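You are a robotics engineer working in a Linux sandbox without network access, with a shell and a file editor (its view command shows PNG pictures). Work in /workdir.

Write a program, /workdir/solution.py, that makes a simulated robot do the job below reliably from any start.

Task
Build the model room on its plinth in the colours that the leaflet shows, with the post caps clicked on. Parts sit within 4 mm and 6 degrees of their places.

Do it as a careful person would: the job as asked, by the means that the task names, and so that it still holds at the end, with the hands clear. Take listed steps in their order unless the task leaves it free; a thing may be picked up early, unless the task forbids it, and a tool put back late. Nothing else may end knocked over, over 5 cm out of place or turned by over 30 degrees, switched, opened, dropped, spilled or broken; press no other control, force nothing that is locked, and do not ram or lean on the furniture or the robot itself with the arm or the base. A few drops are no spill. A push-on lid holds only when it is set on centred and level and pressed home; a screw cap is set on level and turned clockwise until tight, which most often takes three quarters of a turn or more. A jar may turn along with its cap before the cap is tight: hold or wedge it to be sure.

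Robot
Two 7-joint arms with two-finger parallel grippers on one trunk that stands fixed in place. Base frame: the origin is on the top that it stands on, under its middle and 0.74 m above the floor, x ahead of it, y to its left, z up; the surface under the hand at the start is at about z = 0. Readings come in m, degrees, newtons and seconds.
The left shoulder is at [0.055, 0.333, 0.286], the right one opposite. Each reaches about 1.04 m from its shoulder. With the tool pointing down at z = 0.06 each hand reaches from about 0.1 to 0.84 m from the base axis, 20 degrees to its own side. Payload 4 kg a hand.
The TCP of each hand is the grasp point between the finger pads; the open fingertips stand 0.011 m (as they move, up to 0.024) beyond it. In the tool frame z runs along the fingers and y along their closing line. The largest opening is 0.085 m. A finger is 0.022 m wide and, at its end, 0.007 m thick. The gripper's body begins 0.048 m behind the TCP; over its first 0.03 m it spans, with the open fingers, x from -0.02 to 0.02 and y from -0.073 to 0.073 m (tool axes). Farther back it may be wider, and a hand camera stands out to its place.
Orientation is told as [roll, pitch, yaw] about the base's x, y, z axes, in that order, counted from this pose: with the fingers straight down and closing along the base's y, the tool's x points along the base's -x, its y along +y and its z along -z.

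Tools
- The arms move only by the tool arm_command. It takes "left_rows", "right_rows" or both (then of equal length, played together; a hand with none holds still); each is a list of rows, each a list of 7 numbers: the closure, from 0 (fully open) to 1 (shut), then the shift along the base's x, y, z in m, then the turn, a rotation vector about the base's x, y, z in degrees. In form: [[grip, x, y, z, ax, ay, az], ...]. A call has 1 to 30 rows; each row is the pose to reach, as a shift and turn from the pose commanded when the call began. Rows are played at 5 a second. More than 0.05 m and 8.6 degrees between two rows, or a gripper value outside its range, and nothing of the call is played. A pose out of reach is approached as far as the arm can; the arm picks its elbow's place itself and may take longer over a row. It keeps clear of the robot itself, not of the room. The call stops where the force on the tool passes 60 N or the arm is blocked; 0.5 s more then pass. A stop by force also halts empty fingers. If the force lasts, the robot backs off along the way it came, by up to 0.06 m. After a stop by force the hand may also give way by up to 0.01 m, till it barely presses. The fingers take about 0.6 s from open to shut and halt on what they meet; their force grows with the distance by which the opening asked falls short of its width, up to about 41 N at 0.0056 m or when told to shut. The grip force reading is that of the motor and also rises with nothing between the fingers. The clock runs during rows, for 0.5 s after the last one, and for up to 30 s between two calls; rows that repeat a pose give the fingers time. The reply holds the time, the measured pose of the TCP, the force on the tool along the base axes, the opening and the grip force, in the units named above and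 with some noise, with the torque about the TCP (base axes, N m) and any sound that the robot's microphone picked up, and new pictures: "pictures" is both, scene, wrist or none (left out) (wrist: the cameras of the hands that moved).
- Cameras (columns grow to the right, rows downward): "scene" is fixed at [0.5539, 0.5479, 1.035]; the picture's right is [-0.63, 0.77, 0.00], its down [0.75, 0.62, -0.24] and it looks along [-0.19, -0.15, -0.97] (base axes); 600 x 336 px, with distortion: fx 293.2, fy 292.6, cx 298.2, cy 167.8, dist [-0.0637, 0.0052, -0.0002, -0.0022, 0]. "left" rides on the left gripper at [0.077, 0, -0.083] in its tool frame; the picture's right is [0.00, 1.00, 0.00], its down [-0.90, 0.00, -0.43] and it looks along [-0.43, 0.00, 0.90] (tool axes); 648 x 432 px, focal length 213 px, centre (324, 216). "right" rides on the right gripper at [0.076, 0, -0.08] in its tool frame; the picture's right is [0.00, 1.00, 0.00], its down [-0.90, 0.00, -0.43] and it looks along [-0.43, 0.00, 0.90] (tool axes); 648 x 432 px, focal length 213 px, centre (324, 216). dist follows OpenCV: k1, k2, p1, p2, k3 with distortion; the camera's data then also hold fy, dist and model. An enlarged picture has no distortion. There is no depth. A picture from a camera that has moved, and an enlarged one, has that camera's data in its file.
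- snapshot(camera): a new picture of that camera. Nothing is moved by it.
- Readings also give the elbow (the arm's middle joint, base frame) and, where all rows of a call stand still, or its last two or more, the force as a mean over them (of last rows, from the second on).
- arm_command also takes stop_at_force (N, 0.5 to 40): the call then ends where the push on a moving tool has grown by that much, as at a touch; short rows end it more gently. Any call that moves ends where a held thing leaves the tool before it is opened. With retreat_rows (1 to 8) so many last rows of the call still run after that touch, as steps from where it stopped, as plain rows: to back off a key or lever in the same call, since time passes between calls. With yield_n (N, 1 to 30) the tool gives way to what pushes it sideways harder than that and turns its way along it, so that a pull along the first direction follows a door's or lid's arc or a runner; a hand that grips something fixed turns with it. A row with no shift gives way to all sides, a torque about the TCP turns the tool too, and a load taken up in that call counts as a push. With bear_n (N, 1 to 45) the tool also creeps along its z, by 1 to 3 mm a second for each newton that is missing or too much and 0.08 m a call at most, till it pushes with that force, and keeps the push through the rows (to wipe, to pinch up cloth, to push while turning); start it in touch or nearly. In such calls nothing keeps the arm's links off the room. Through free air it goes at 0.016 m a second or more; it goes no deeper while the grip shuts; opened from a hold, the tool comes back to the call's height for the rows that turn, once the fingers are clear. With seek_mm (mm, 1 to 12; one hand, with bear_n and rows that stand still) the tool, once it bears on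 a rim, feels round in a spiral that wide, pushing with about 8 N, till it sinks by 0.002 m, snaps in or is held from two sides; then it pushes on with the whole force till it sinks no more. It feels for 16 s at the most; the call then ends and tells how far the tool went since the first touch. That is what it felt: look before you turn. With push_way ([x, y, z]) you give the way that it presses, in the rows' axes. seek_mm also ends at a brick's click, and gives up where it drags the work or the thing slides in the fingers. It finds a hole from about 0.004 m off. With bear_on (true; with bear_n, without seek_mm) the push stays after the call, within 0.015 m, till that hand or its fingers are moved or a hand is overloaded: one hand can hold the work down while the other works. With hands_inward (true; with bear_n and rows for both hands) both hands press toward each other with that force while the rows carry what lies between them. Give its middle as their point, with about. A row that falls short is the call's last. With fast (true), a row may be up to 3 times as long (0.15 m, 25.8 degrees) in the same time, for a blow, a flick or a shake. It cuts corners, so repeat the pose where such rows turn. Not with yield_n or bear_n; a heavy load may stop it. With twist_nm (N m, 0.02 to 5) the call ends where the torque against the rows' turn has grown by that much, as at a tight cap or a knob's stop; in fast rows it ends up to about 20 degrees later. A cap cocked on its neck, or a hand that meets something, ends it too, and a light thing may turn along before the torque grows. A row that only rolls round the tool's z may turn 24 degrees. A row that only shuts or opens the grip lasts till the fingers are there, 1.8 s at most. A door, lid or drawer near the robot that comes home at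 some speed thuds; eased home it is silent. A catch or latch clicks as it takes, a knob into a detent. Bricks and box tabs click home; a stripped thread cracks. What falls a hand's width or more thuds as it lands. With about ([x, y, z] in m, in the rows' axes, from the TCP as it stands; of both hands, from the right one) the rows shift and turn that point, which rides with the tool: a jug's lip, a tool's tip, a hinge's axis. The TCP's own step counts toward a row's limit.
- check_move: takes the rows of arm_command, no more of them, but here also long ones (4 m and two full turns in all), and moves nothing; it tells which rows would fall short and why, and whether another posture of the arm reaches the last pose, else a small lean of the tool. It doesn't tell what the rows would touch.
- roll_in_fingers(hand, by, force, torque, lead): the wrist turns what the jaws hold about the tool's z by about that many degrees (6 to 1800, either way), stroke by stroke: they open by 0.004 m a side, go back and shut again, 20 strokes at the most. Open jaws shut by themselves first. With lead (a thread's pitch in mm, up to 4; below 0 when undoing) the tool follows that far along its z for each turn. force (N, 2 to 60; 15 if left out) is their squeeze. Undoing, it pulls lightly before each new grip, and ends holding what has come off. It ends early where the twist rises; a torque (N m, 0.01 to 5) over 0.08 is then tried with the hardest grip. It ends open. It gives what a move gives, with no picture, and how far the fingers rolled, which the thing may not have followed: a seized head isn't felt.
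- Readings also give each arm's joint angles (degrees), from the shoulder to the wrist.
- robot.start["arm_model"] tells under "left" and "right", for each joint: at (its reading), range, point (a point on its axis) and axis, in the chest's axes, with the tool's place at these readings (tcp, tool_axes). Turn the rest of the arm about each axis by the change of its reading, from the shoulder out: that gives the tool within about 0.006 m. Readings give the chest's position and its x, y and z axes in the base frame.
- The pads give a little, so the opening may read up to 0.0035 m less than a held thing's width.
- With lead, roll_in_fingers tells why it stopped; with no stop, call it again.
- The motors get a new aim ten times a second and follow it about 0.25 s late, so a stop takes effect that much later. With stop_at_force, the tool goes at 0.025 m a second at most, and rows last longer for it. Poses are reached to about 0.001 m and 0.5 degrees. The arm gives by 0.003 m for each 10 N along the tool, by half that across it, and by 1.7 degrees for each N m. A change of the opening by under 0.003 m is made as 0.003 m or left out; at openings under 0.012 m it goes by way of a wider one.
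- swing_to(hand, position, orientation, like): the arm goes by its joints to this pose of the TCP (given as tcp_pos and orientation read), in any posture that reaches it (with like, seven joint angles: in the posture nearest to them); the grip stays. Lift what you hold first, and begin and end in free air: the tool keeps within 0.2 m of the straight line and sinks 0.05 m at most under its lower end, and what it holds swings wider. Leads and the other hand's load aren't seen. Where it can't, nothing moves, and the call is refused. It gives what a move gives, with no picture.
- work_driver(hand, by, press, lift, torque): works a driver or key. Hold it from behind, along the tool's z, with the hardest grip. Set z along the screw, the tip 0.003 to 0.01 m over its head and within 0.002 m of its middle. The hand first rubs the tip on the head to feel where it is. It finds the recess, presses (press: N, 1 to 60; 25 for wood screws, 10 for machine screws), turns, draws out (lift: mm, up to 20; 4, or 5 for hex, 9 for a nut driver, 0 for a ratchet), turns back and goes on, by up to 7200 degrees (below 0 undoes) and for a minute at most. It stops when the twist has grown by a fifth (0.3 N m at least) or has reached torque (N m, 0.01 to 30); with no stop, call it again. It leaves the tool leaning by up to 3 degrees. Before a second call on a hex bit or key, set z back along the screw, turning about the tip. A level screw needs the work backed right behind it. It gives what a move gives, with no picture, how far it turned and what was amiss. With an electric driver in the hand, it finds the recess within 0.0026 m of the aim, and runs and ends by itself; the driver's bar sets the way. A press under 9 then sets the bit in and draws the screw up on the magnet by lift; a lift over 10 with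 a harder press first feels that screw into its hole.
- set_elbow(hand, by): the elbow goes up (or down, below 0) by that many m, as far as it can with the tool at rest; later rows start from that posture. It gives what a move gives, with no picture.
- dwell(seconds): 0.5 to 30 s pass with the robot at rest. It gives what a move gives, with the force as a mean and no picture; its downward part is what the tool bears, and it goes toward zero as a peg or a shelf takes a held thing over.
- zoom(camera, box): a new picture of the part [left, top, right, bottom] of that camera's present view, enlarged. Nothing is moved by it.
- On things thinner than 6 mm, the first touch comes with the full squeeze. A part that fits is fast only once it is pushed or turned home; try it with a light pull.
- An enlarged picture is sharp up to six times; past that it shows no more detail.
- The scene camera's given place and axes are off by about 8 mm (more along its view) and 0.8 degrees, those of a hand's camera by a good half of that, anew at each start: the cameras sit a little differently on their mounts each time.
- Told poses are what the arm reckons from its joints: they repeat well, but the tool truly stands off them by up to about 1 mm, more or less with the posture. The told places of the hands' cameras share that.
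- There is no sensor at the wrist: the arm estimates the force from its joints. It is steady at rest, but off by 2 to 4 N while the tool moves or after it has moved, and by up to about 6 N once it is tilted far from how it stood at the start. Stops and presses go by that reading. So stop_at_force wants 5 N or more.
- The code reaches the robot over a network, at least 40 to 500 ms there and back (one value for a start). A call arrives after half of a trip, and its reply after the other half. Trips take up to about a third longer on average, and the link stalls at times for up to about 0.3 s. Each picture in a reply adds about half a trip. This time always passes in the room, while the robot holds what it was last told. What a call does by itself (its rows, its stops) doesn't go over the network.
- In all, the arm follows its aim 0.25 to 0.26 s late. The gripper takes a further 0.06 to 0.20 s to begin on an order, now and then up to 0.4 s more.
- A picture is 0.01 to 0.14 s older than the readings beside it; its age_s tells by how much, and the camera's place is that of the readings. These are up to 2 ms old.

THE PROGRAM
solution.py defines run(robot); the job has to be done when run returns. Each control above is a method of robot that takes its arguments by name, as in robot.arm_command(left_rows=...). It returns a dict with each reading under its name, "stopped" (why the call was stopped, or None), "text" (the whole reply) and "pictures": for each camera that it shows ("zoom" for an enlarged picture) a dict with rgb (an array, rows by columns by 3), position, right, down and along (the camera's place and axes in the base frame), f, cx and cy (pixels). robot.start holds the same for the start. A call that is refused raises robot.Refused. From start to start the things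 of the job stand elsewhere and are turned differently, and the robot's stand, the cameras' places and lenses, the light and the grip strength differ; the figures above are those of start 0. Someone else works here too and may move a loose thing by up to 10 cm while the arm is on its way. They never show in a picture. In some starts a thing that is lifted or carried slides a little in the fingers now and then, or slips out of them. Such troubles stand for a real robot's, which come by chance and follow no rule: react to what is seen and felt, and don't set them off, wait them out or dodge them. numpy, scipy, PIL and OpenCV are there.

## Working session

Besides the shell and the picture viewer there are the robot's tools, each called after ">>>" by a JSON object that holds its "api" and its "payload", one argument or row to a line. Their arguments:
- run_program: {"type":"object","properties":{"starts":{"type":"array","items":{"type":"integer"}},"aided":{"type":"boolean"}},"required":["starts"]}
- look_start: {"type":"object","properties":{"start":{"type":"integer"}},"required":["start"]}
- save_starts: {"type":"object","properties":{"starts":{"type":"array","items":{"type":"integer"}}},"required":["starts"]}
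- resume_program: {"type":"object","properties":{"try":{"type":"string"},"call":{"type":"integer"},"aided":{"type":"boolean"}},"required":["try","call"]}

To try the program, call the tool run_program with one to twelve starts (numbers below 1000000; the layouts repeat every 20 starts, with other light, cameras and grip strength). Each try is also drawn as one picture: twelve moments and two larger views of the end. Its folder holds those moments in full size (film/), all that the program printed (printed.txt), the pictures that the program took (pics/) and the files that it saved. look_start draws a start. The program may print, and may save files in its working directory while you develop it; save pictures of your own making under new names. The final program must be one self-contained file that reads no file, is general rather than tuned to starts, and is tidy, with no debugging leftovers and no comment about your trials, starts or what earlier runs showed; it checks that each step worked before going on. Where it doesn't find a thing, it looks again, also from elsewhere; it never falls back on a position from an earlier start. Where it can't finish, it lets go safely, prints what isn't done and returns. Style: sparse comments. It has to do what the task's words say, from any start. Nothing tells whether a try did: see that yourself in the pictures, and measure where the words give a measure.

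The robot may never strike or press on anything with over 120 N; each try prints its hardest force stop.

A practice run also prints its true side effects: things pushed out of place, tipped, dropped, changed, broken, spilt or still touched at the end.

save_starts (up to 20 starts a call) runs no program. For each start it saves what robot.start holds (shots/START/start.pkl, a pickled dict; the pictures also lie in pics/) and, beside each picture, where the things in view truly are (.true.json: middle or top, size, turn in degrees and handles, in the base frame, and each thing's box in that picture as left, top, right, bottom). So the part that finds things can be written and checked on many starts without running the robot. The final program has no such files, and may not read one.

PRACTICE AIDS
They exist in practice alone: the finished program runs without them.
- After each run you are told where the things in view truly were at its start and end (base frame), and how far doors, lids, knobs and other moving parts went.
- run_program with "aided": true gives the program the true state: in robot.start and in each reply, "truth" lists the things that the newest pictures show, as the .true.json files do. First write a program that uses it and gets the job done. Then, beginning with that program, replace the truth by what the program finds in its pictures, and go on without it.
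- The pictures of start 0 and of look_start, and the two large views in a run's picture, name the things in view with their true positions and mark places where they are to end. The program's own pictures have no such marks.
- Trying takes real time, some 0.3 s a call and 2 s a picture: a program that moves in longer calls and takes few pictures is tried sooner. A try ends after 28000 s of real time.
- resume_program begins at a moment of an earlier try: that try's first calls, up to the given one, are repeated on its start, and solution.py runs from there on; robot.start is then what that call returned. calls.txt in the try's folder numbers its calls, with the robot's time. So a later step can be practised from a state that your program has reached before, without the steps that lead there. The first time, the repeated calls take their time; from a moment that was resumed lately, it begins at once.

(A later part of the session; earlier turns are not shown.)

View /workdir/dev/m_scene_0.png

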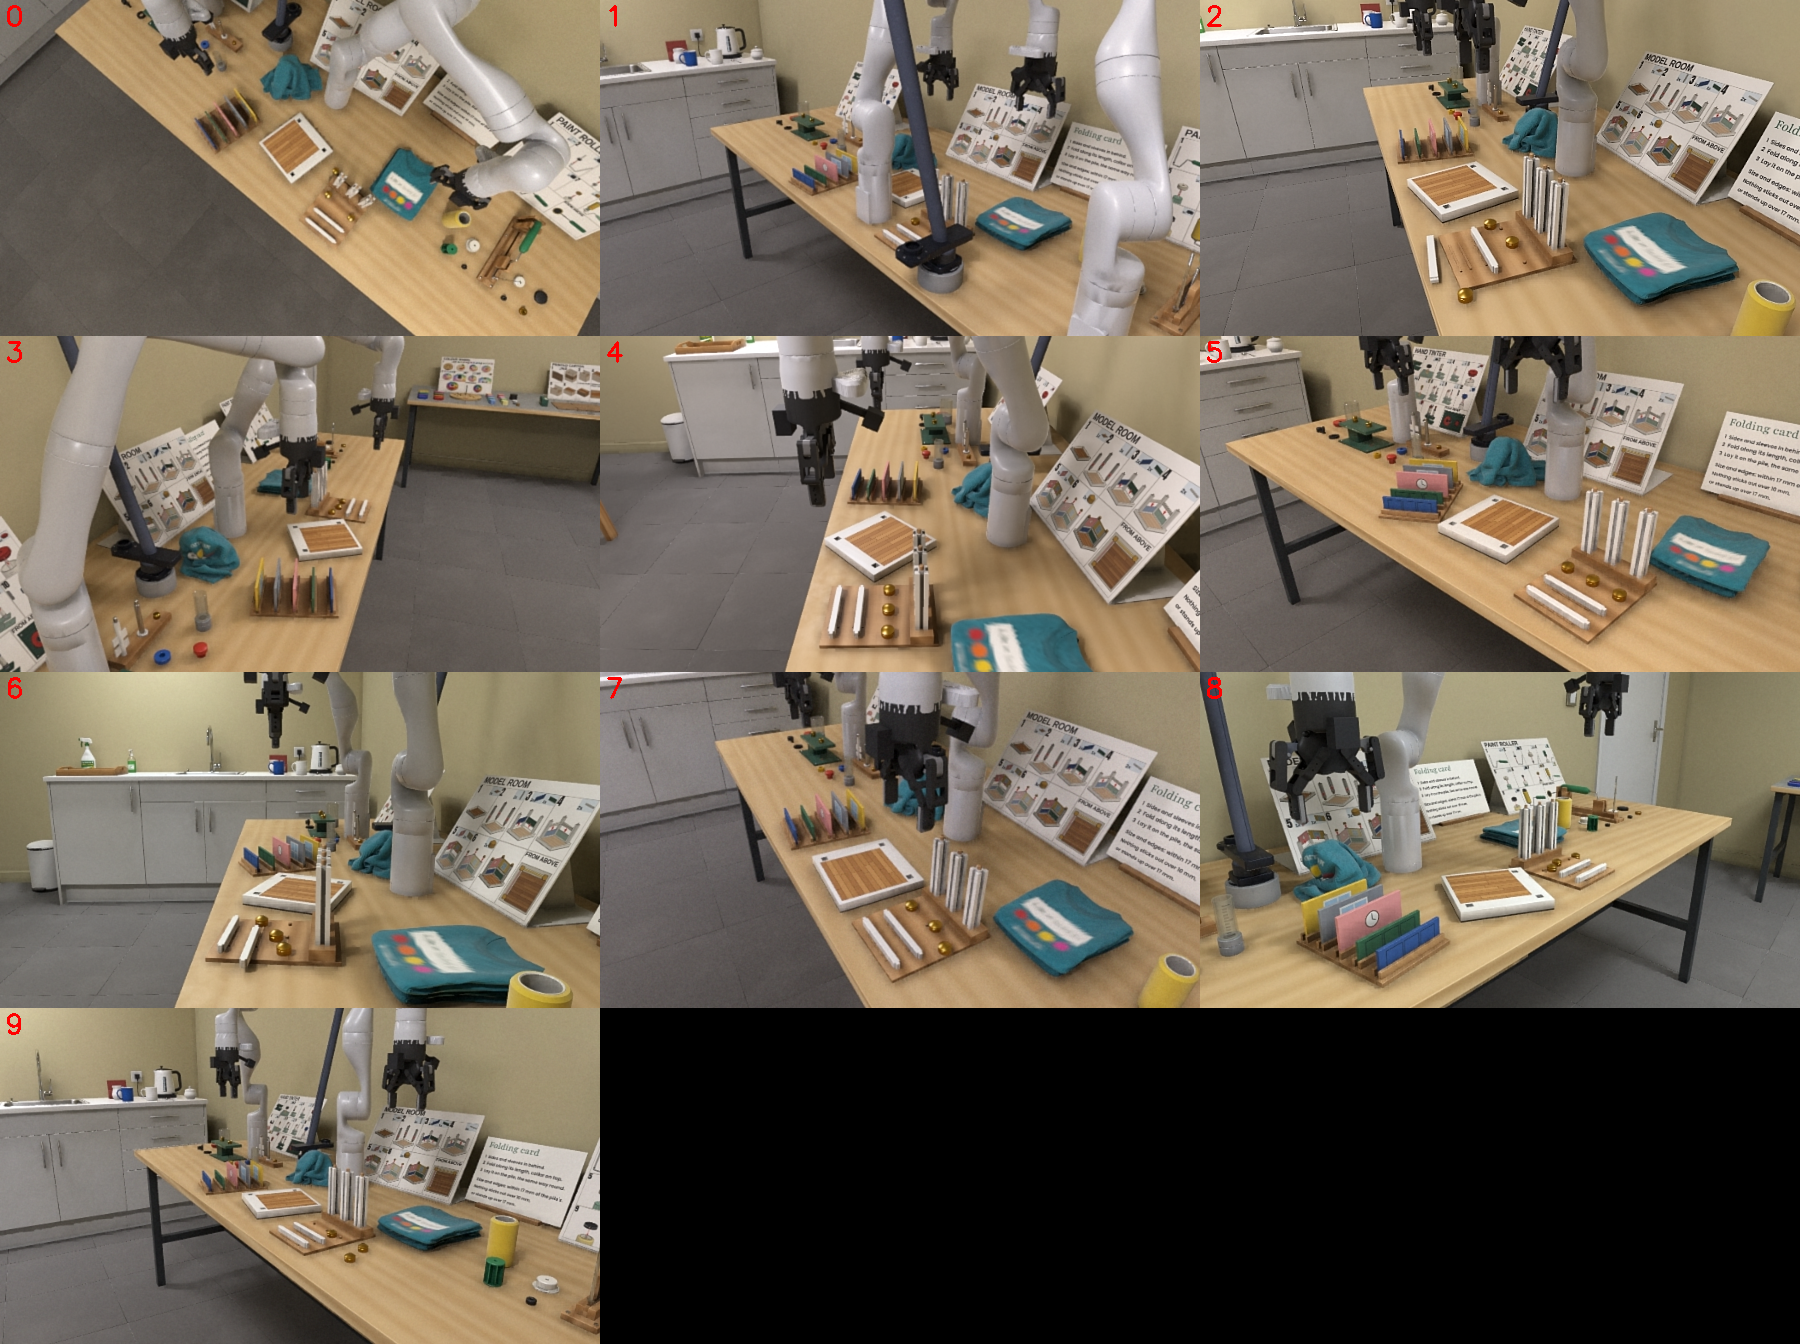

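View /workdir/dev/m_scene_1.png

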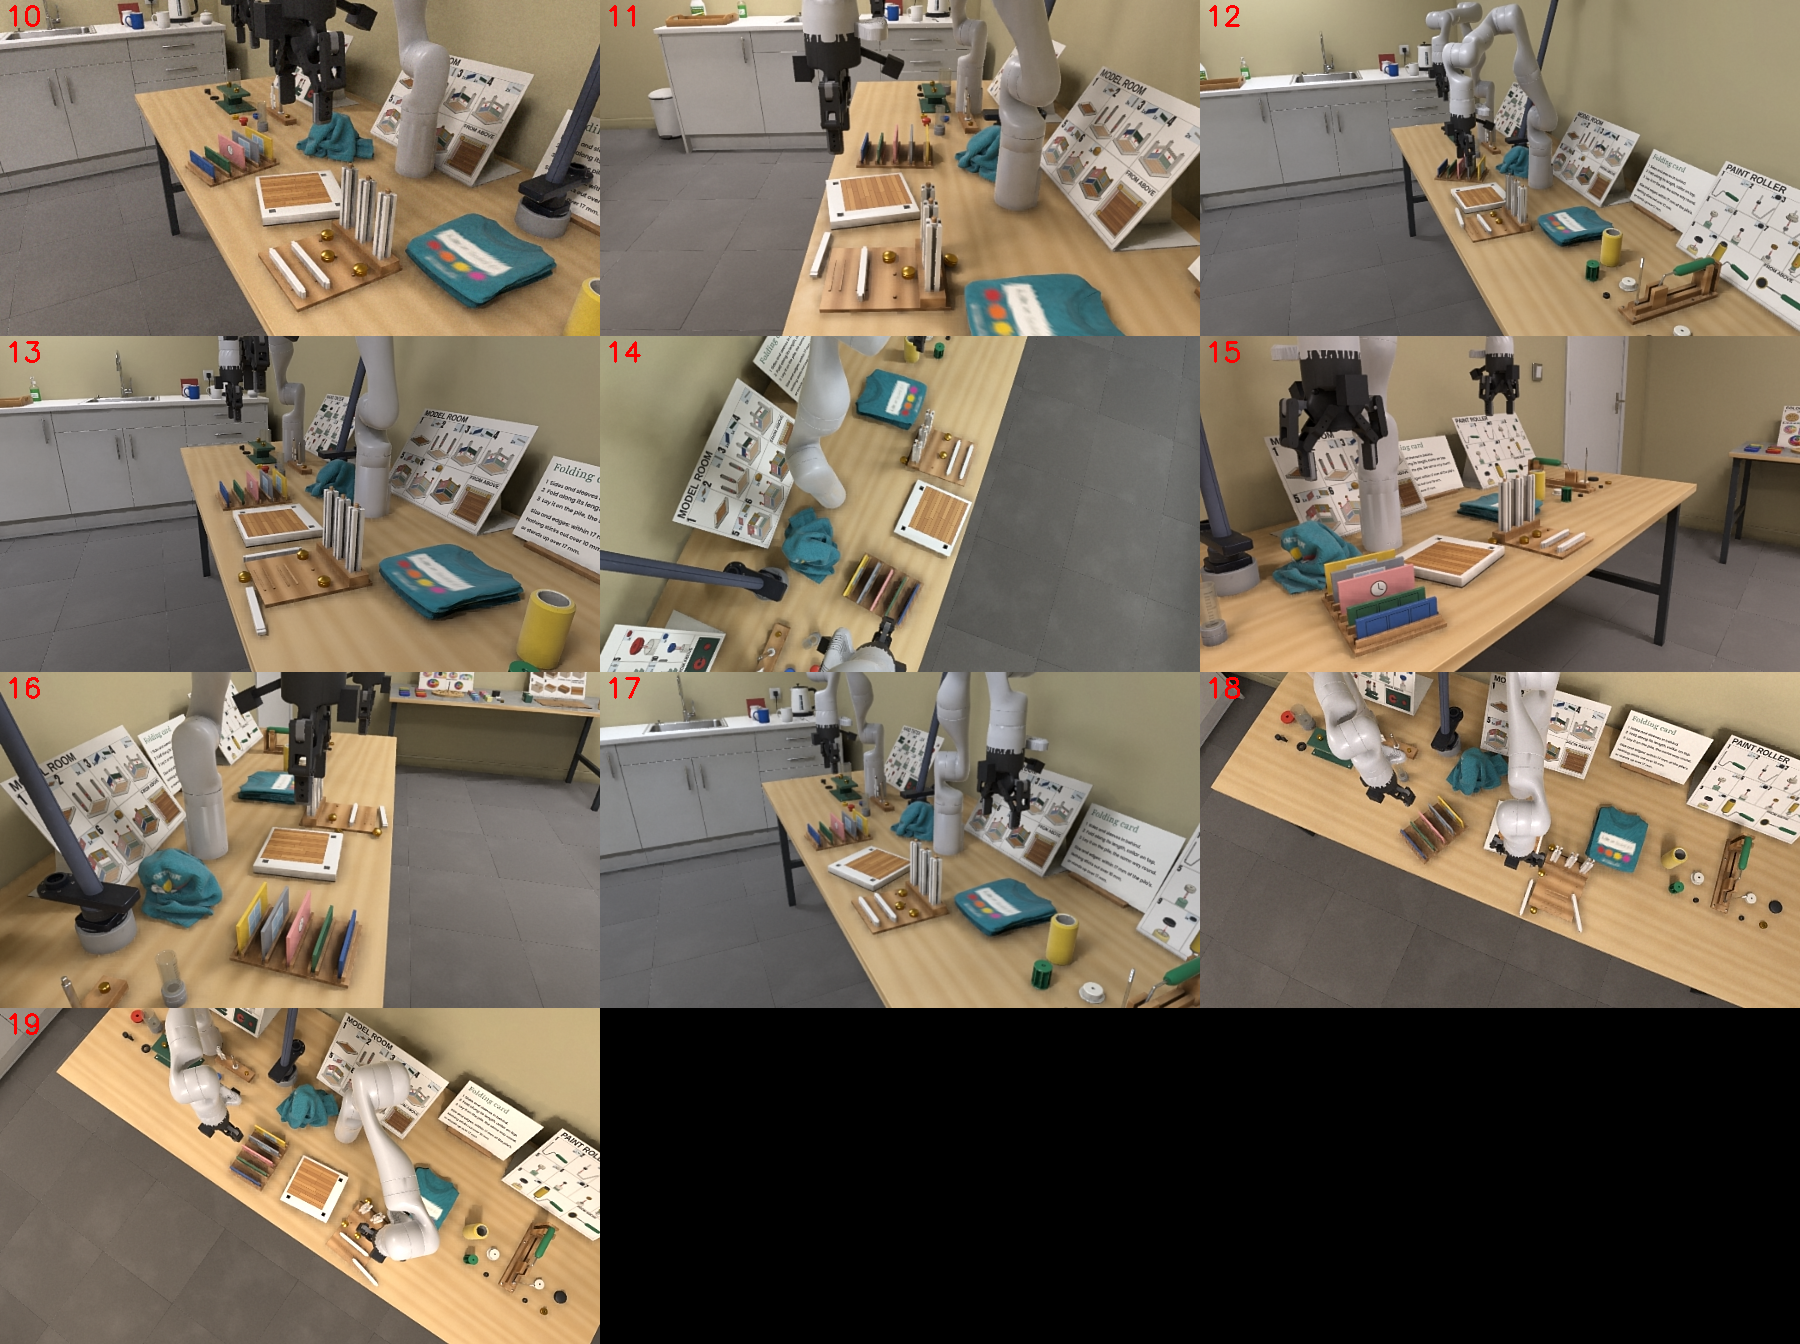

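```bash
cd /workdir; python3 - <<'E'
import json,pickle
import numpy as np
for s in range(20):
    d=pickle.load(open(f'/workdir/shots/{s}/start.pkl','rb'))
    seen={}
    for c in ['scene','left','right']:
        for t in json.load(open(f'/workdir/shots/{s}/pics/000_{c}.true.json'))['things']:
            k=(t['name'],tuple(t['centre']))
            seen[k]=t
    by={}
    for (n,c),t in seen.items():
        by.setdefault(n,[]).append(f"({c[0]:.3f},{c[1]:.3f},{c[2]:.3f} y{t['yaw']:.0f}"+(f" t{t['tilt']}" if t['tilt'] else '')+")")
    print('==',s, '; '.join(n.replace('model ','').replace(' dado panel','').replace(' window wall','').replace(' clock wall','')+''.join(v) for n,v in sorted(by.items()) if not any(w in n for w in ['shirt','sleeve','green','blue','grey'])))
    print('     others:',[n for n in by if not any(w in n for w in ['plinth','post','dado','wall','leaflet'])], [n for n in by if 'wall' in n or 'panel' in n] if s<2 else '')
E
```

```text
== 0 dado rail(0.445,0.590,0.015 y90)(0.490,0.590,0.015 y90); grooved post(0.330,0.536,0.085 y90)(0.330,0.590,0.085 y90)(0.330,0.644,0.085 y90); plinth(0.314,0.338,0.011 y-12); pink(0.399,0.079,0.042 y75); post cap(0.375,0.536,0.017 y-103)(0.290,0.503,0.009 y-59)(0.390,0.646,0.017 y90); yellow(0.314,0.101,0.042 y75)
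     others: ['folded teal t-shirt', 'roller sleeve'] ['green dado panel', 'blue dado panel', 'yellow window wall', 'pink clock wall']Traceback (most recent call last):
  File "<stdin>", line 12, in <module>
KeyError: 'yaw'
```

View /workdir/dev/m_left_0.png

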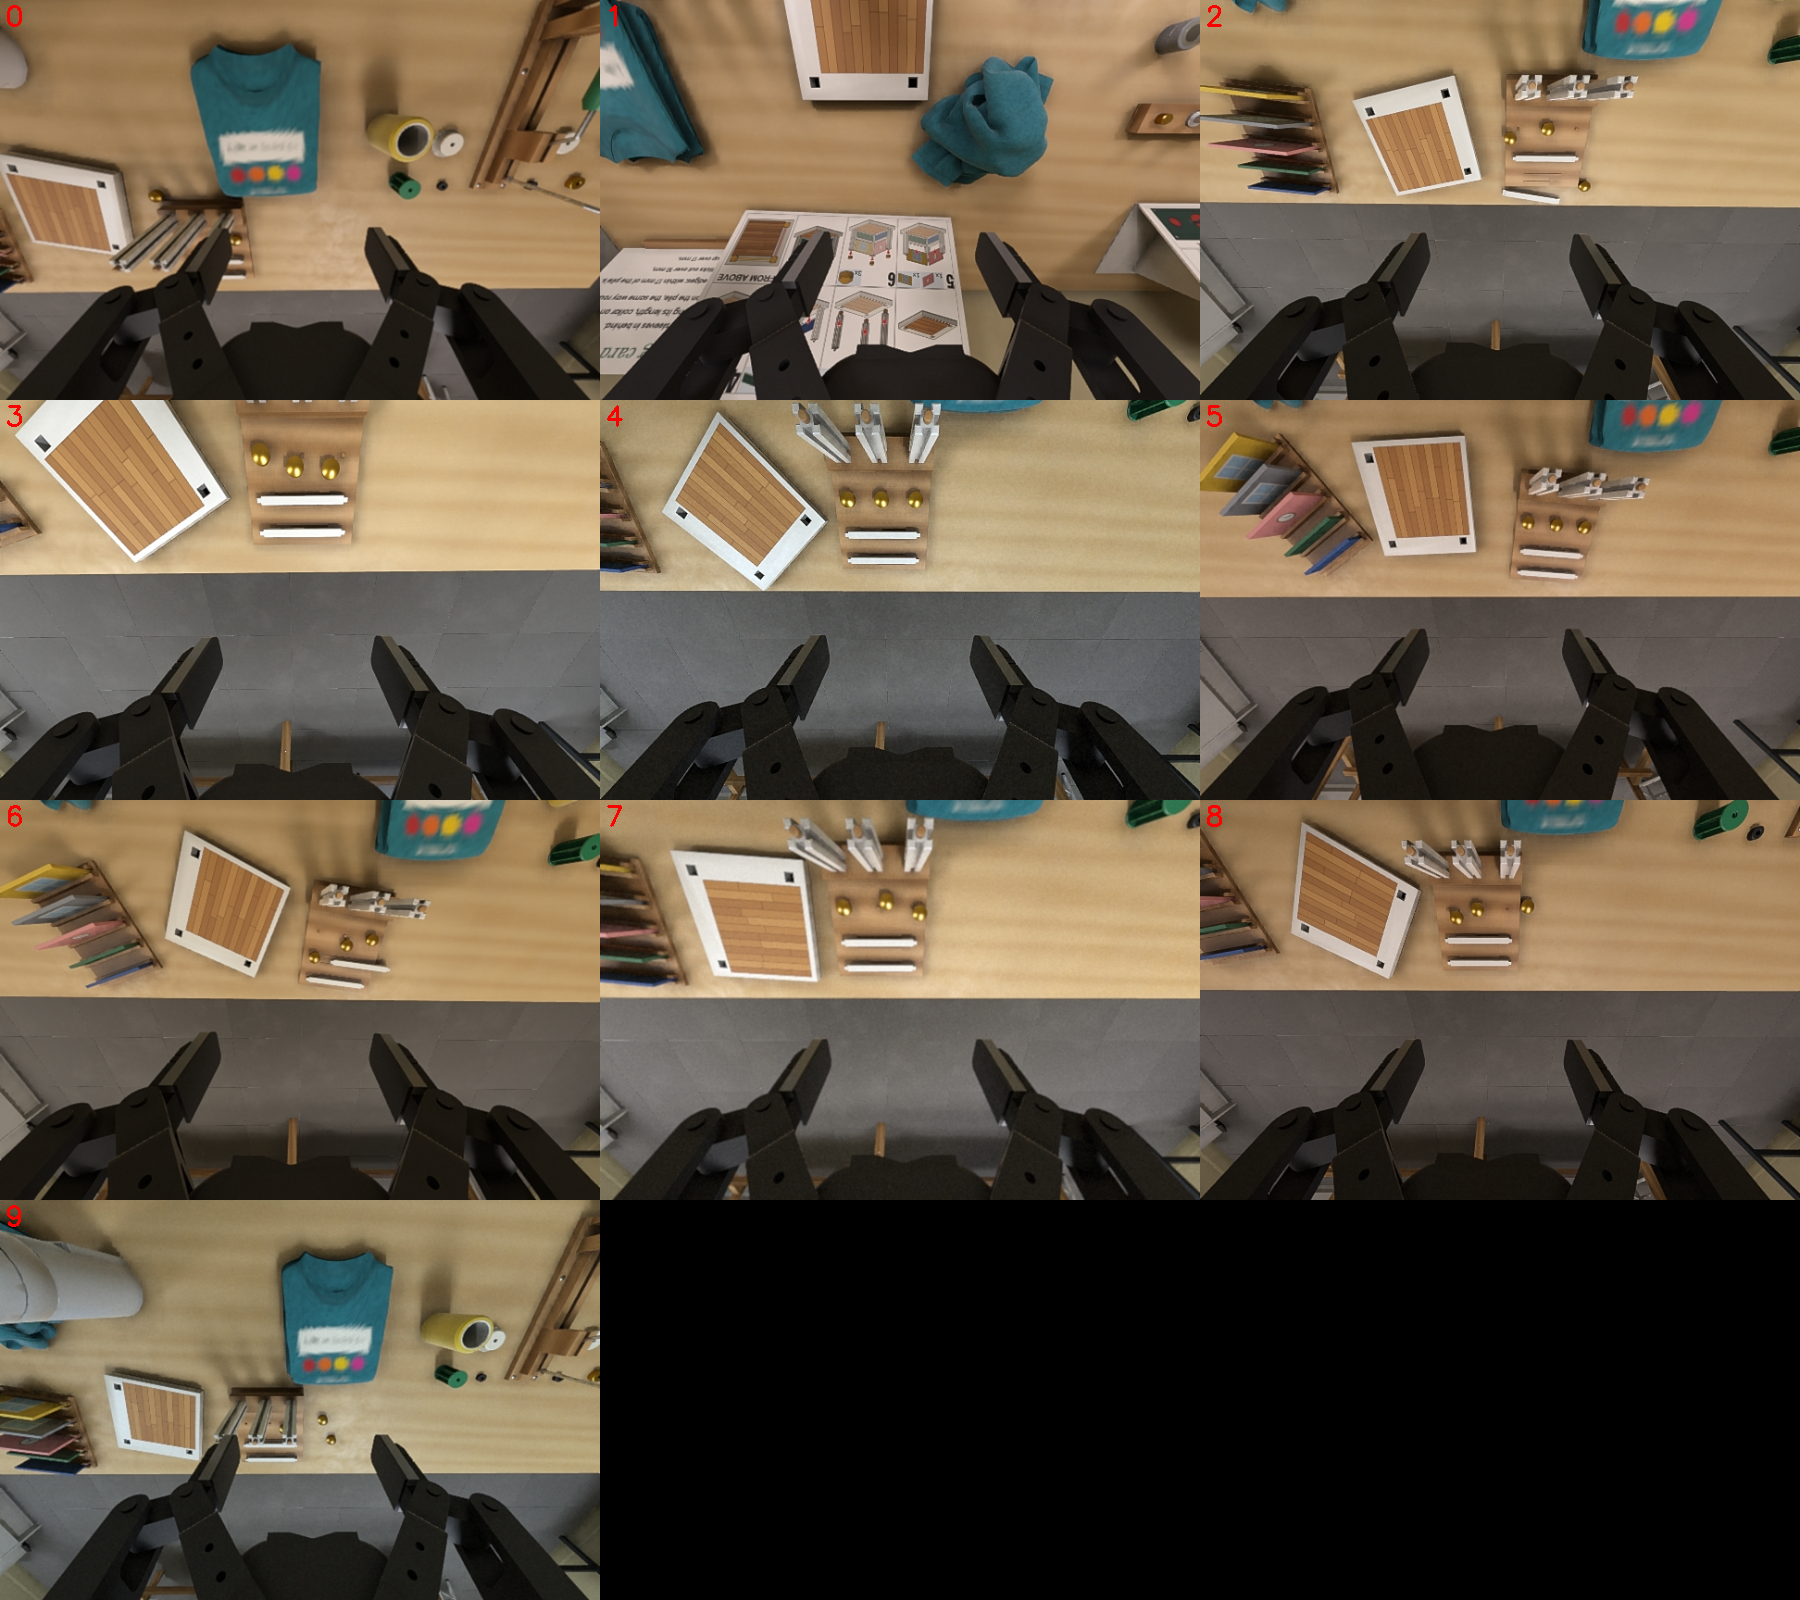

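```bash
cd /workdir; python3 - <<'E'
import json,pickle
import numpy as np
for s in range(20):
    d=pickle.load(open(f'/workdir/shots/{s}/start.pkl','rb'))
    seen={}
    for c in ['scene','left','right']:
        for t in json.load(open(f'/workdir/shots/{s}/pics/000_{c}.true.json'))['things']:
            k=(t['name'],tuple(t['centre']))
            seen[k]=t
    by={}
    for (n,c),t in seen.items():
        by.setdefault(n,[]).append(f"({c[0]:.3f},{c[1]:.3f},{c[2]:.3f} y{t.get('yaw',0):.0f}"+(f" t{t['tilt']}" if t.get('tilt') else '')+")")
    print('==',s, '; '.join(n.replace('model ','').replace(' dado panel','').replace(' window wall','').replace(' clock wall','')+''.join(v) for n,v in sorted(by.items()) if not any(w in n for w in ['shirt','sleeve','green','blue','grey','yellow','rack'])))
E
```

```text
== 0 dado rail(0.445,0.590,0.015 y90)(0.490,0.590,0.015 y90); grooved post(0.330,0.536,0.085 y90)(0.330,0.590,0.085 y90)(0.330,0.644,0.085 y90); plinth(0.314,0.338,0.011 y-12); pink(0.399,0.079,0.042 y75); post cap(0.375,0.536,0.017 y-103)(0.290,0.503,0.009 y-59)(0.390,0.646,0.017 y90)
== 1 dado rail(0.055,0.160,0.015 y-90)(0.010,0.160,0.015 y-90); grooved post(0.170,0.214,0.085 y-90)(0.170,0.160,0.085 y-90)(0.170,0.106,0.085 y-90); leaflet(0.647,0.355,0.133 y-92); plinth(0.246,0.408,0.011 y-180); pink(0.074,0.641,0.042 y-86); post cap(0.110,0.216,0.017 y-90)
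== 2 dado rail(0.395,0.590,0.015 y90)(0.485,0.570,0.006 y81 t90); grooved post(0.280,0.536,0.085 y90)(0.280,0.590,0.085 y90)(0.280,0.644,0.085 y90); plinth(0.367,0.347,0.011 y12); pink(0.370,0.068,0.042 y84); post cap(0.357,0.519,0.017 y-91)(0.340,0.590,0.017 y90)(0.458,0.684,0.009 y87)
== 3 dado rail(0.395,0.590,0.015 y90)(0.440,0.590,0.015 y90); grooved post(0.280,0.536,0.085 y90)(0.280,0.590,0.085 y90)(0.280,0.644,0.085 y90); plinth(0.355,0.353,0.011 y29); pink(0.358,0.065,0.042 y105); post cap(0.340,0.534,0.017 y90)(0.354,0.580,0.017 y71)(0.357,0.629,0.017 y-132)
== 4 dado rail(0.395,0.590,0.015 y90)(0.440,0.590,0.015 y90); grooved post(0.280,0.536,0.085 y90)(0.280,0.590,0.085 y90)(0.280,0.644,0.085 y90); plinth(0.366,0.360,0.011 y-138); pink(0.359,0.080,0.042 y85); post cap(0.340,0.534,0.017 y90)(0.340,0.590,0.017 y90)(0.340,0.646,0.017 y90)
== 5 dado rail(0.402,0.589,0.015 y85)(0.447,0.585,0.015 y85); grooved post(0.283,0.544,0.085 y85)(0.288,0.598,0.085 y85)(0.292,0.652,0.085 y85); plinth(0.307,0.333,0.011 y-178); pink(0.328,0.096,0.042 y122); post cap(0.343,0.537,0.017 y85)(0.348,0.593,0.017 y85)(0.352,0.649,0.017 y85); pump barrel(0.190,-0.100,0.048 y90)
== 6 dado rail(0.420,0.635,0.015 y83)(0.459,0.585,0.015 y83); grooved post(0.293,0.552,0.085 y83)(0.300,0.605,0.085 y83)(0.307,0.659,0.085 y83); plinth(0.322,0.360,0.011 y155); pink(0.359,0.094,0.042 y109); post cap(0.378,0.602,0.017 y83)(0.404,0.536,0.017 y-43)(0.367,0.653,0.017 y83)
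== 7 dado rail(0.395,0.590,0.015 y90)(0.440,0.590,0.015 y90); grooved post(0.280,0.536,0.085 y90)(0.280,0.590,0.085 y90)(0.280,0.644,0.085 y90); plinth(0.365,0.381,0.011 y86); pink(0.370,0.138,0.042 y84); post cap(0.340,0.534,0.017 y90)(0.331,0.605,0.017 y-87)(0.348,0.659,0.017 y4)
== 8 dado rail(0.395,0.590,0.015 y90)(0.440,0.590,0.015 y90); grooved post(0.280,0.536,0.085 y90)(0.280,0.590,0.085 y90)(0.280,0.644,0.085 y90); plinth(0.345,0.358,0.011 y-119); pink(0.333,0.075,0.042 y99); post cap(0.354,0.550,0.017 y-11)(0.340,0.590,0.017 y90)(0.335,0.684,0.009 y-44); pump barrel(0.190,-0.100,0.048 y90)
== 9 dado rail(0.395,0.590,0.015 y90)(0.440,0.590,0.015 y90); grooved post(0.280,0.536,0.085 y90)(0.280,0.590,0.085 y90)(0.280,0.644,0.085 y90); plinth(0.328,0.334,0.011 y167); pink(0.362,0.064,0.042 y80); post cap(0.331,0.716,0.009 y-48)(0.389,0.741,0.009 y-179)(0.351,0.625,0.017 y14)
== 10 dado rail(0.495,-0.110,0.015 y90)(0.540,-0.110,0.015 y90); grooved post(0.380,-0.164,0.085 y90)(0.380,-0.110,0.085 y90)(0.380,-0.056,0.085 y90); plinth(0.394,-0.337,0.011 y-18); pink(0.471,-0.586,0.042 y101); post cap(0.422,-0.169,0.017 y162)(0.455,-0.113,0.017 y-31)(0.425,-0.054,0.017 y-50)
== 11 dado rail(0.395,0.590,0.015 y90)(0.478,0.523,0.006 y-94 t90); grooved post(0.280,0.536,0.085 y90)(0.280,0.590,0.085 y90)(0.280,0.644,0.085 y90); plinth(0.396,0.329,0.011 y-79); pink(0.333,0.075,0.042 y86); post cap(0.237,0.554,0.011 y82 t17)(0.316,0.593,0.017 y90)(0.350,0.549,0.017 y145)
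== 12 dado rail(0.395,0.590,0.015 y90)(0.458,0.514,0.015 y83); grooved post(0.280,0.536,0.085 y90)(0.280,0.590,0.085 y90)(0.280,0.644,0.085 y90); plinth(0.330,0.376,0.011 y90); pink(0.324,0.103,0.042 y58); post cap(0.340,0.534,0.017 y90)(0.340,0.590,0.017 y90); pump barrel(0.190,-0.100,0.048 y90)
== 13 dado rail(0.395,0.497,0.007 y180)(0.478,0.674,0.006 y85 t90); grooved post(0.280,0.536,0.085 y90)(0.280,0.590,0.085 y90)(0.280,0.644,0.085 y90); plinth(0.342,0.341,0.011 y88); pink(0.346,0.107,0.042 y90); post cap(0.340,0.534,0.017 y90)(0.473,0.567,0.009 y137)(0.340,0.646,0.017 y90); pump barrel(0.190,-0.100,0.048 y90)
== 14 dado rail(0.395,0.590,0.015 y90)(0.440,0.590,0.015 y90); grooved post(0.280,0.536,0.085 y90)(0.280,0.590,0.085 y90)(0.280,0.644,0.085 y90); plinth(0.397,0.373,0.011 y86); pink(0.328,0.107,0.042 y82); post cap(0.353,0.655,0.017 y-64)(0.240,0.526,0.013 y-97 t26)(0.359,0.587,0.017 y161)
== 15 dado rail(0.395,0.590,0.015 y90)(0.440,0.590,0.015 y90); grooved post(0.280,0.536,0.085 y90)(0.280,0.590,0.085 y90)(0.280,0.644,0.085 y90); plinth(0.263,0.347,0.011 y11); pink(0.325,0.116,0.042 y72); post cap(0.340,0.534,0.017 y90)(0.340,0.590,0.017 y90)(0.271,0.497,0.009 y93)
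== 16 dado rail(0.395,0.590,0.015 y90)(0.480,0.616,0.006 y97 t90); grooved post(0.280,0.536,0.085 y90)(0.280,0.590,0.085 y90)(0.280,0.644,0.085 y90); plinth(0.290,0.358,0.011 y-177); pink(0.353,0.065,0.042 y86); post cap(0.366,0.479,0.010 y9 t144)(0.338,0.556,0.017 y94)(0.470,0.506,0.013 y4 t27)
== 17 dado rail(0.395,0.590,0.015 y90)(0.440,0.590,0.015 y90); grooved post(0.280,0.536,0.085 y90)(0.280,0.590,0.085 y90)(0.280,0.644,0.085 y90); plinth(0.341,0.360,0.011 y-155); pink(0.362,0.072,0.042 y93); post cap(0.324,0.546,0.017 y32)(0.358,0.601,0.017 y-135)(0.340,0.646,0.017 y90)
== 18 dado rail(0.439,0.496,0.007 y3)(0.426,0.675,0.014 y-148 t11); grooved post(0.280,0.536,0.085 y90)(0.280,0.590,0.085 y90)(0.280,0.644,0.085 y90); plinth(0.231,0.378,0.011 y96); pink(0.340,0.095,0.042 y64); post cap(0.236,0.517,0.009 y-178)(0.473,0.536,0.012 y-2 t22)(0.340,0.515,0.017 y-138)
== 19 dado rail(0.407,0.587,0.015 y85)(0.467,0.673,0.014 y77 t6); grooved post(0.287,0.544,0.085 y85)(0.292,0.598,0.085 y85)(0.297,0.651,0.085 y85); plinth(0.317,0.354,0.011 y-83); pink(0.338,0.113,0.042 y93); post cap(0.371,0.582,0.017 y98)(0.240,0.546,0.009 y117)(0.362,0.520,0.017 y54)
```

```bash
cd /workdir; cat > solution.py <<'E'
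import numpy as np
def run(robot):
    s=robot.start
    p=s['pictures']['scene']['position']
    r=robot.zoom(camera='scene',box=[380,40,600,230])
    print(r['text'])
    print({k:(v if k!='rgb' else v.shape) for k,v in r['pictures']['zoom'].items()})
    r=robot.zoom(camera='scene',box=[410,40,530,130])
    r=robot.zoom(camera='scene',box=[470,70,590,160])
    r=robot.zoom(camera='scene',box=[390,110,510,200])
    r=robot.zoom(camera='scene',box=[450,130,570,220])
    r=robot.zoom(camera='left',box=[310,60,490,220])
    print({k:(v if k!='rgb' else v.shape) for k,v in r['pictures']['zoom'].items()})
    r=robot.zoom(camera='left',box=[150,60,330,220])
E
```

```text
(no output)
```

>>> {"api": "run_program", "payload": {
  "starts": [2],
  "aided": true
}}

```text
start 2: the program ran to its end; ended at 3 s after 7 calls; force stops 0; side effects: none; picture: runs/003_start2/film.png
truly, at the start (base frame, m): model plinth middle [0.367, 0.347, 0.011], turned 12.0 degrees; grooved post middle [0.28, 0.536, 0.085], turned 90.0 degrees; grooved post middle [0.28, 0.59, 0.085], turned 90.0 degrees; grooved post middle [0.28, 0.644, 0.085], turned 90.0 degrees; green dado panel middle [0.414, 0.063, 0.029], turned 84.0 degrees; blue dado panel middle [0.457, 0.058, 0.029], turned 84.0 degrees; dado rail middle [0.395, 0.59, 0.015], turned 90.0 degrees; dado rail middle [0.485, 0.57, 0.006], turned 81.0 degrees; yellow window wall middle [0.282, 0.077, 0.042], turned 84.0 degrees; pink clock wall middle [0.37, 0.068, 0.042], turned 84.0 degrees; post cap middle [0.357, 0.519, 0.017], turned -91.0 degrees; post cap middle [0.34, 0.59, 0.017], turned 90.0 degrees; post cap middle [0.458, 0.684, 0.009], turned 87.0 degrees; grey window wall middle [0.326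, 0.072, 0.042], turned 84.0 degrees; wall panel rack middle [0.37, 0.068, 0.01], turned 84.0 degrees; post rack middle [0.355, 0.59, 0.014], turned 90.0 degrees
truly, at the end (base frame, m): model plinth middle [0.367, 0.347, 0.011], turned 12.0 degrees; grooved post middle [0.28, 0.536, 0.085], turned 90.0 degrees; grooved post middle [0.28, 0.59, 0.085], turned 90.0 degrees; grooved post middle [0.28, 0.644, 0.085], turned 90.0 degrees; green dado panel middle [0.414, 0.063, 0.029], turned 84.0 degrees; blue dado panel middle [0.457, 0.058, 0.029], turned 84.0 degrees; dado rail middle [0.395, 0.59, 0.015], turned 90.0 degrees; dado rail middle [0.485, 0.57, 0.006], turned 81.0 degrees; yellow window wall middle [0.282, 0.077, 0.042], turned 84.0 degrees; pink clock wall middle [0.37, 0.068, 0.042], turned 84.0 degrees; post cap middle [0.357, 0.519, 0.017], turned -91.0 degrees; post cap middle [0.34, 0.59, 0.017], turned 90.0 degrees; post cap middle [0.458, 0.684, 0.009], turned 87.0 degrees; grey window wall middle [0.326, 0.072, 0.042], turned 84.0 degrees; wall panel rack middle [0.37, 0.068, 0.01], turned 84.0 degrees; post rack middle [0.355, 0.59, 0.014], turned 90.0 degrees
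1.67 times; it has an f, cx and cy of its own
{'position': array([0.5667, 1.1492, 0.4469]), 'right': array([-0.9387,  0.3447,  0.    ]), 'down': array([ 0.1488,  0.4052, -0.902 ]), 'along': array([-0.3109, -0.8467, -0.4317]), 'f': 676.4, 'cx': 58.0, 'cy': 223.5, 'age_s': 0.11, 'rgb': (332, 600, 3)}
{'position': array([0.2992, 0.5019, 0.4132]), 'right': array([-1.e-04,  1.e+00,  6.e-04]), 'down': array([ 9.030e-01, -2.000e-04,  4.297e-01]), 'along': array([ 4.297e-01,  6.000e-04, -9.030e-01]), 'f': 575.3, 'cx': 118.8, 'cy': 421.2, 'age_s': 0.024, 'rgb': (432, 648, 3)}
```

```bash
cd /workdir; ls -R runs/003_start2 | head -60; python3 - <<'E'
import cv2,glob,numpy as np
f=sorted(glob.glob('/workdir/runs/003_start2/pics/*zoom*.png'))
print(f)
ims=[cv2.resize(cv2.imread(x),(900,504),interpolation=cv2.INTER_CUBIC) for x in f[1:5]]
cv2.imwrite('/workdir/dev/a.png',np.vstack([np.hstack(ims[:2]),np.hstack(ims[2:])]))
ims=[cv2.imread(x) for x in f[5:7]]
cv2.imwrite('/workdir/dev/b.png',np.hstack(ims))
E
```

```text
runs/003_start2:
calls.txt
film
film.png
pics
printed.txt
solution.py

runs/003_start2/film:
00_0s.png
01_0s.png
02_0s.png
03_0s.png
04_0s.png
05_0s.png
06_3s.png
07_3s.png
08_3s.png
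09_3s.png
10_3s.png
11_3s.png

runs/003_start2/pics:
000_left.json
000_left.png
000_right.json
000_right.png
000_scene.json
000_scene.png
001_zoom.json
001_zoom.png
002_zoom.json
002_zoom.png
003_zoom.json
003_zoom.png
004_zoom.json
004_zoom.png
005_zoom.json
005_zoom.png
006_zoom.json
006_zoom.png
007_zoom.json
007_zoom.png
['/workdir/runs/003_start2/pics/001_zoom.png', '/workdir/runs/003_start2/pics/002_zoom.png', '/workdir/runs/003_start2/pics/003_zoom.png', '/workdir/runs/003_start2/pics/004_zoom.png', '/workdir/runs/003_start2/pics/005_zoom.png', '/workdir/runs/003_start2/pics/006_zoom.png', '/workdir/runs/003_start2/pics/007_zoom.png']
```

View /workdir/dev/a.png

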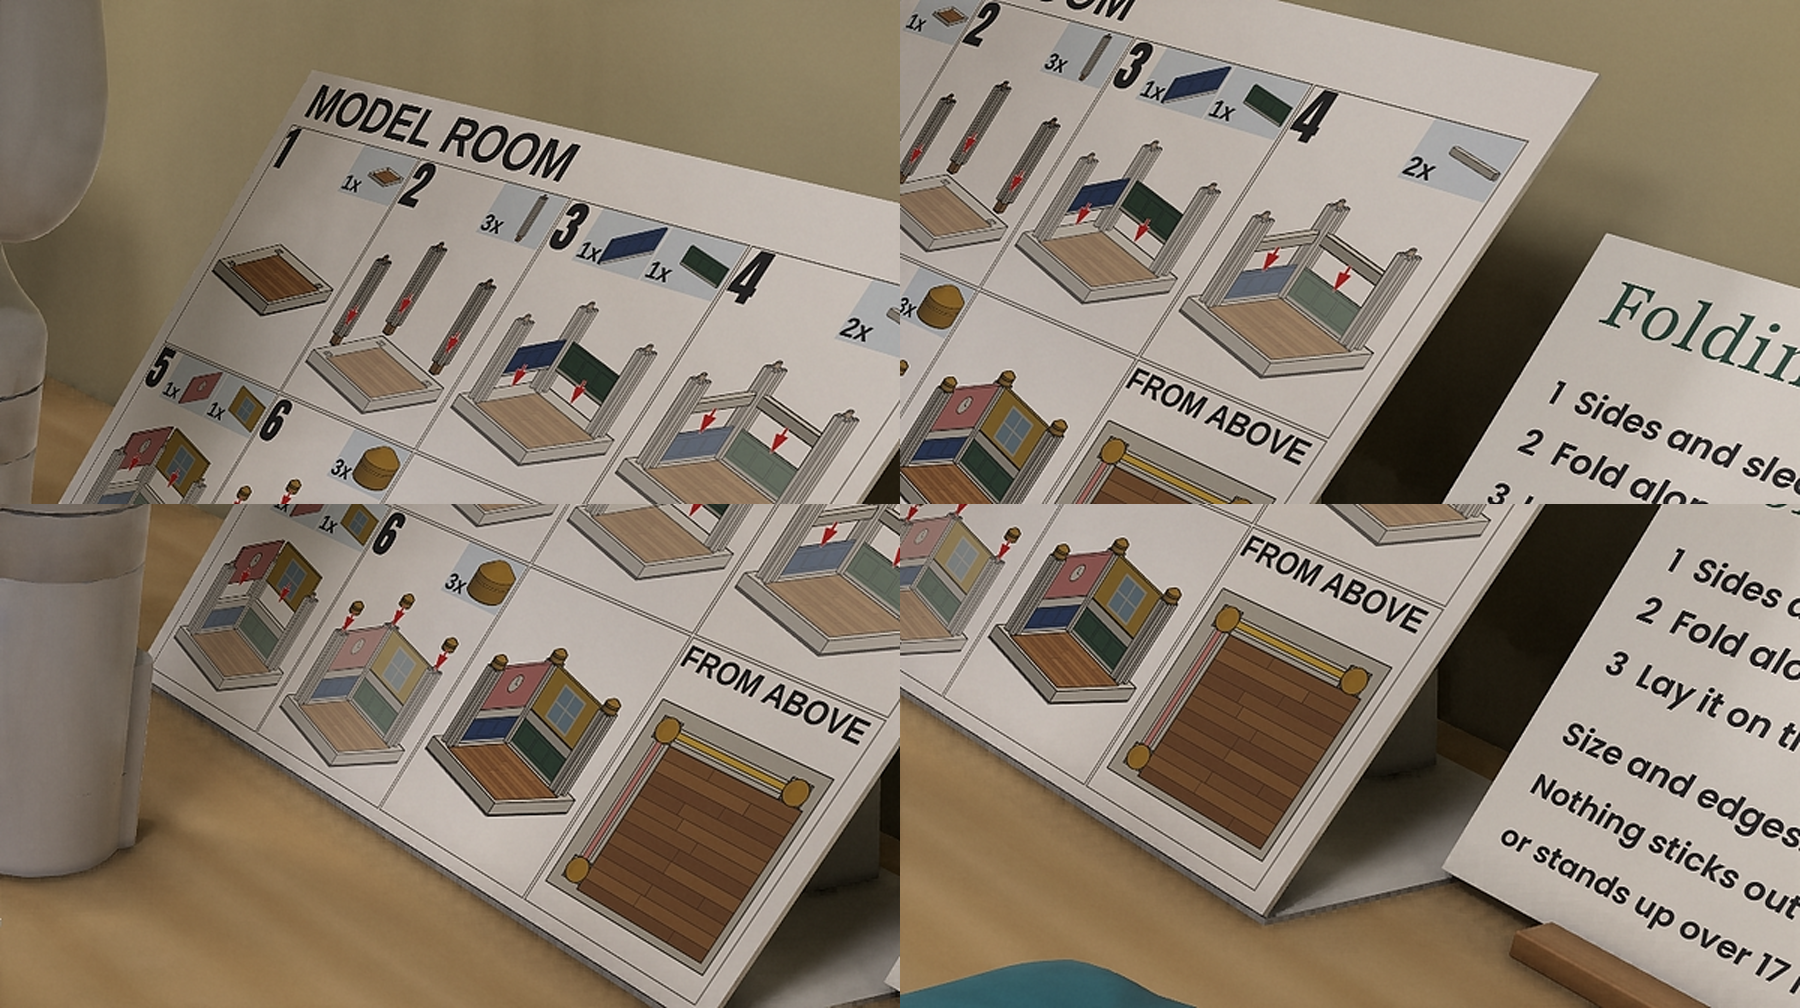

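View /workdir/runs/003_start2/film.png

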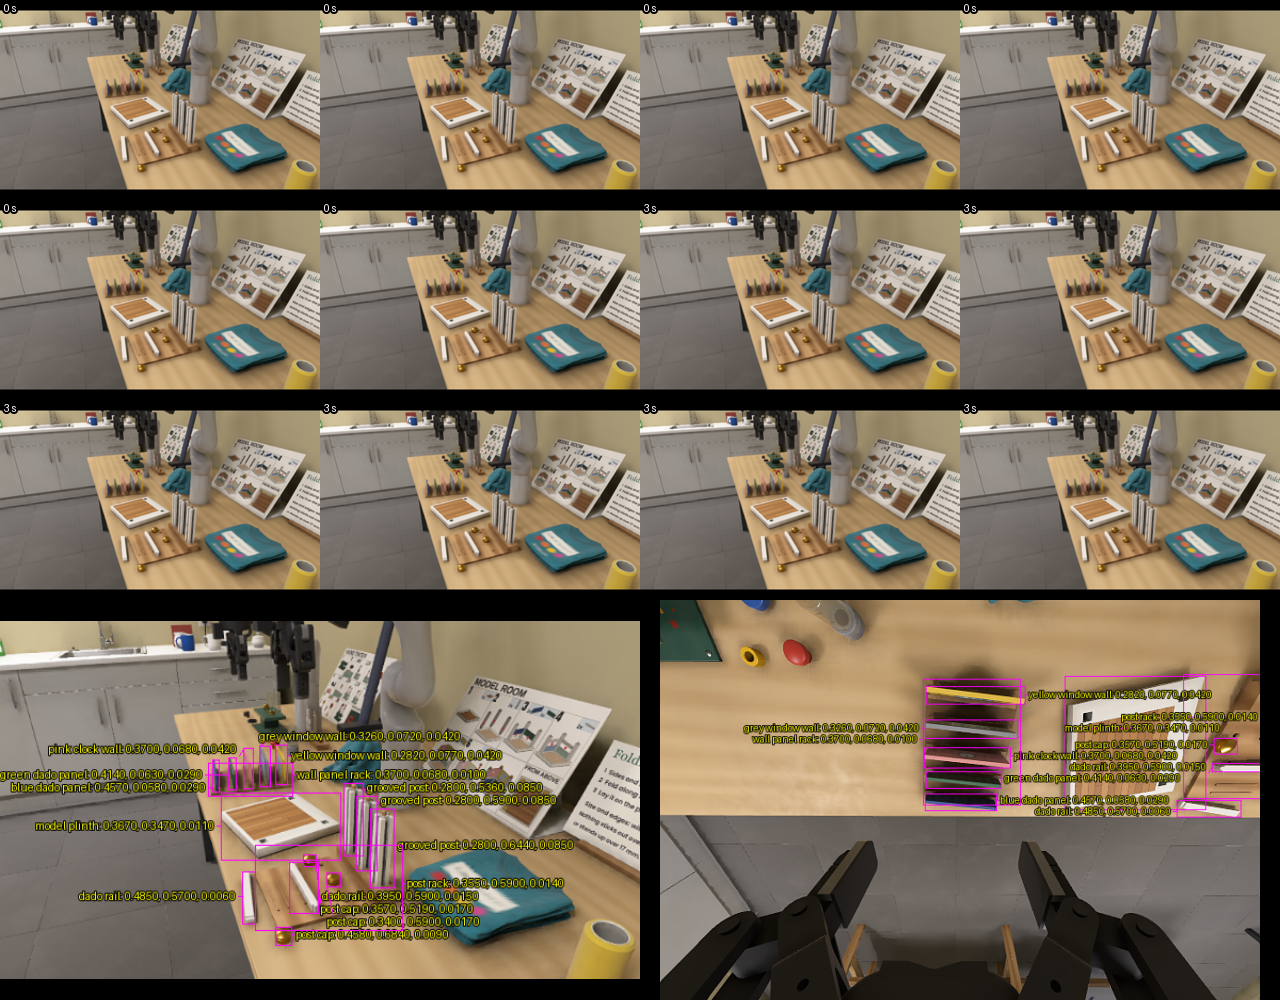

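```bash
cd /workdir; cat > solution.py <<'E'
import numpy as np
def run(robot):
    s=robot.start
    c=s['pictures']['scene']
    pl=[t for t in s['truth'] if t['name']=='grooved post'] if isinstance(s['truth'],list) else None
    print(type(s['truth']), s['truth'] if pl is None else pl)
    y=s['right_tcp_pos'][1]
    if y<-0.3: P=np.array([-0.047,-0.305,0.08])
    elif c['position'][0]<0: P=np.array([0.62,0.33,0.08])
    else: P=np.array([-0.147,0.41,0.08])
    d=P-c['position']; z=d@c['along']
    u=c['cx']+c['f']*(d@c['right'])/z; v=c['cy']+c['f']*(d@c['down'])/z
    w=0.27*c['f']/z
    b=[max(0,u-w),max(0,v-w*.56),min(600,u+w),min(336,v+w*.56)]
    robot.zoom(camera='scene',box=[int(x) for x in b])
E
```

```text
(no output)
```

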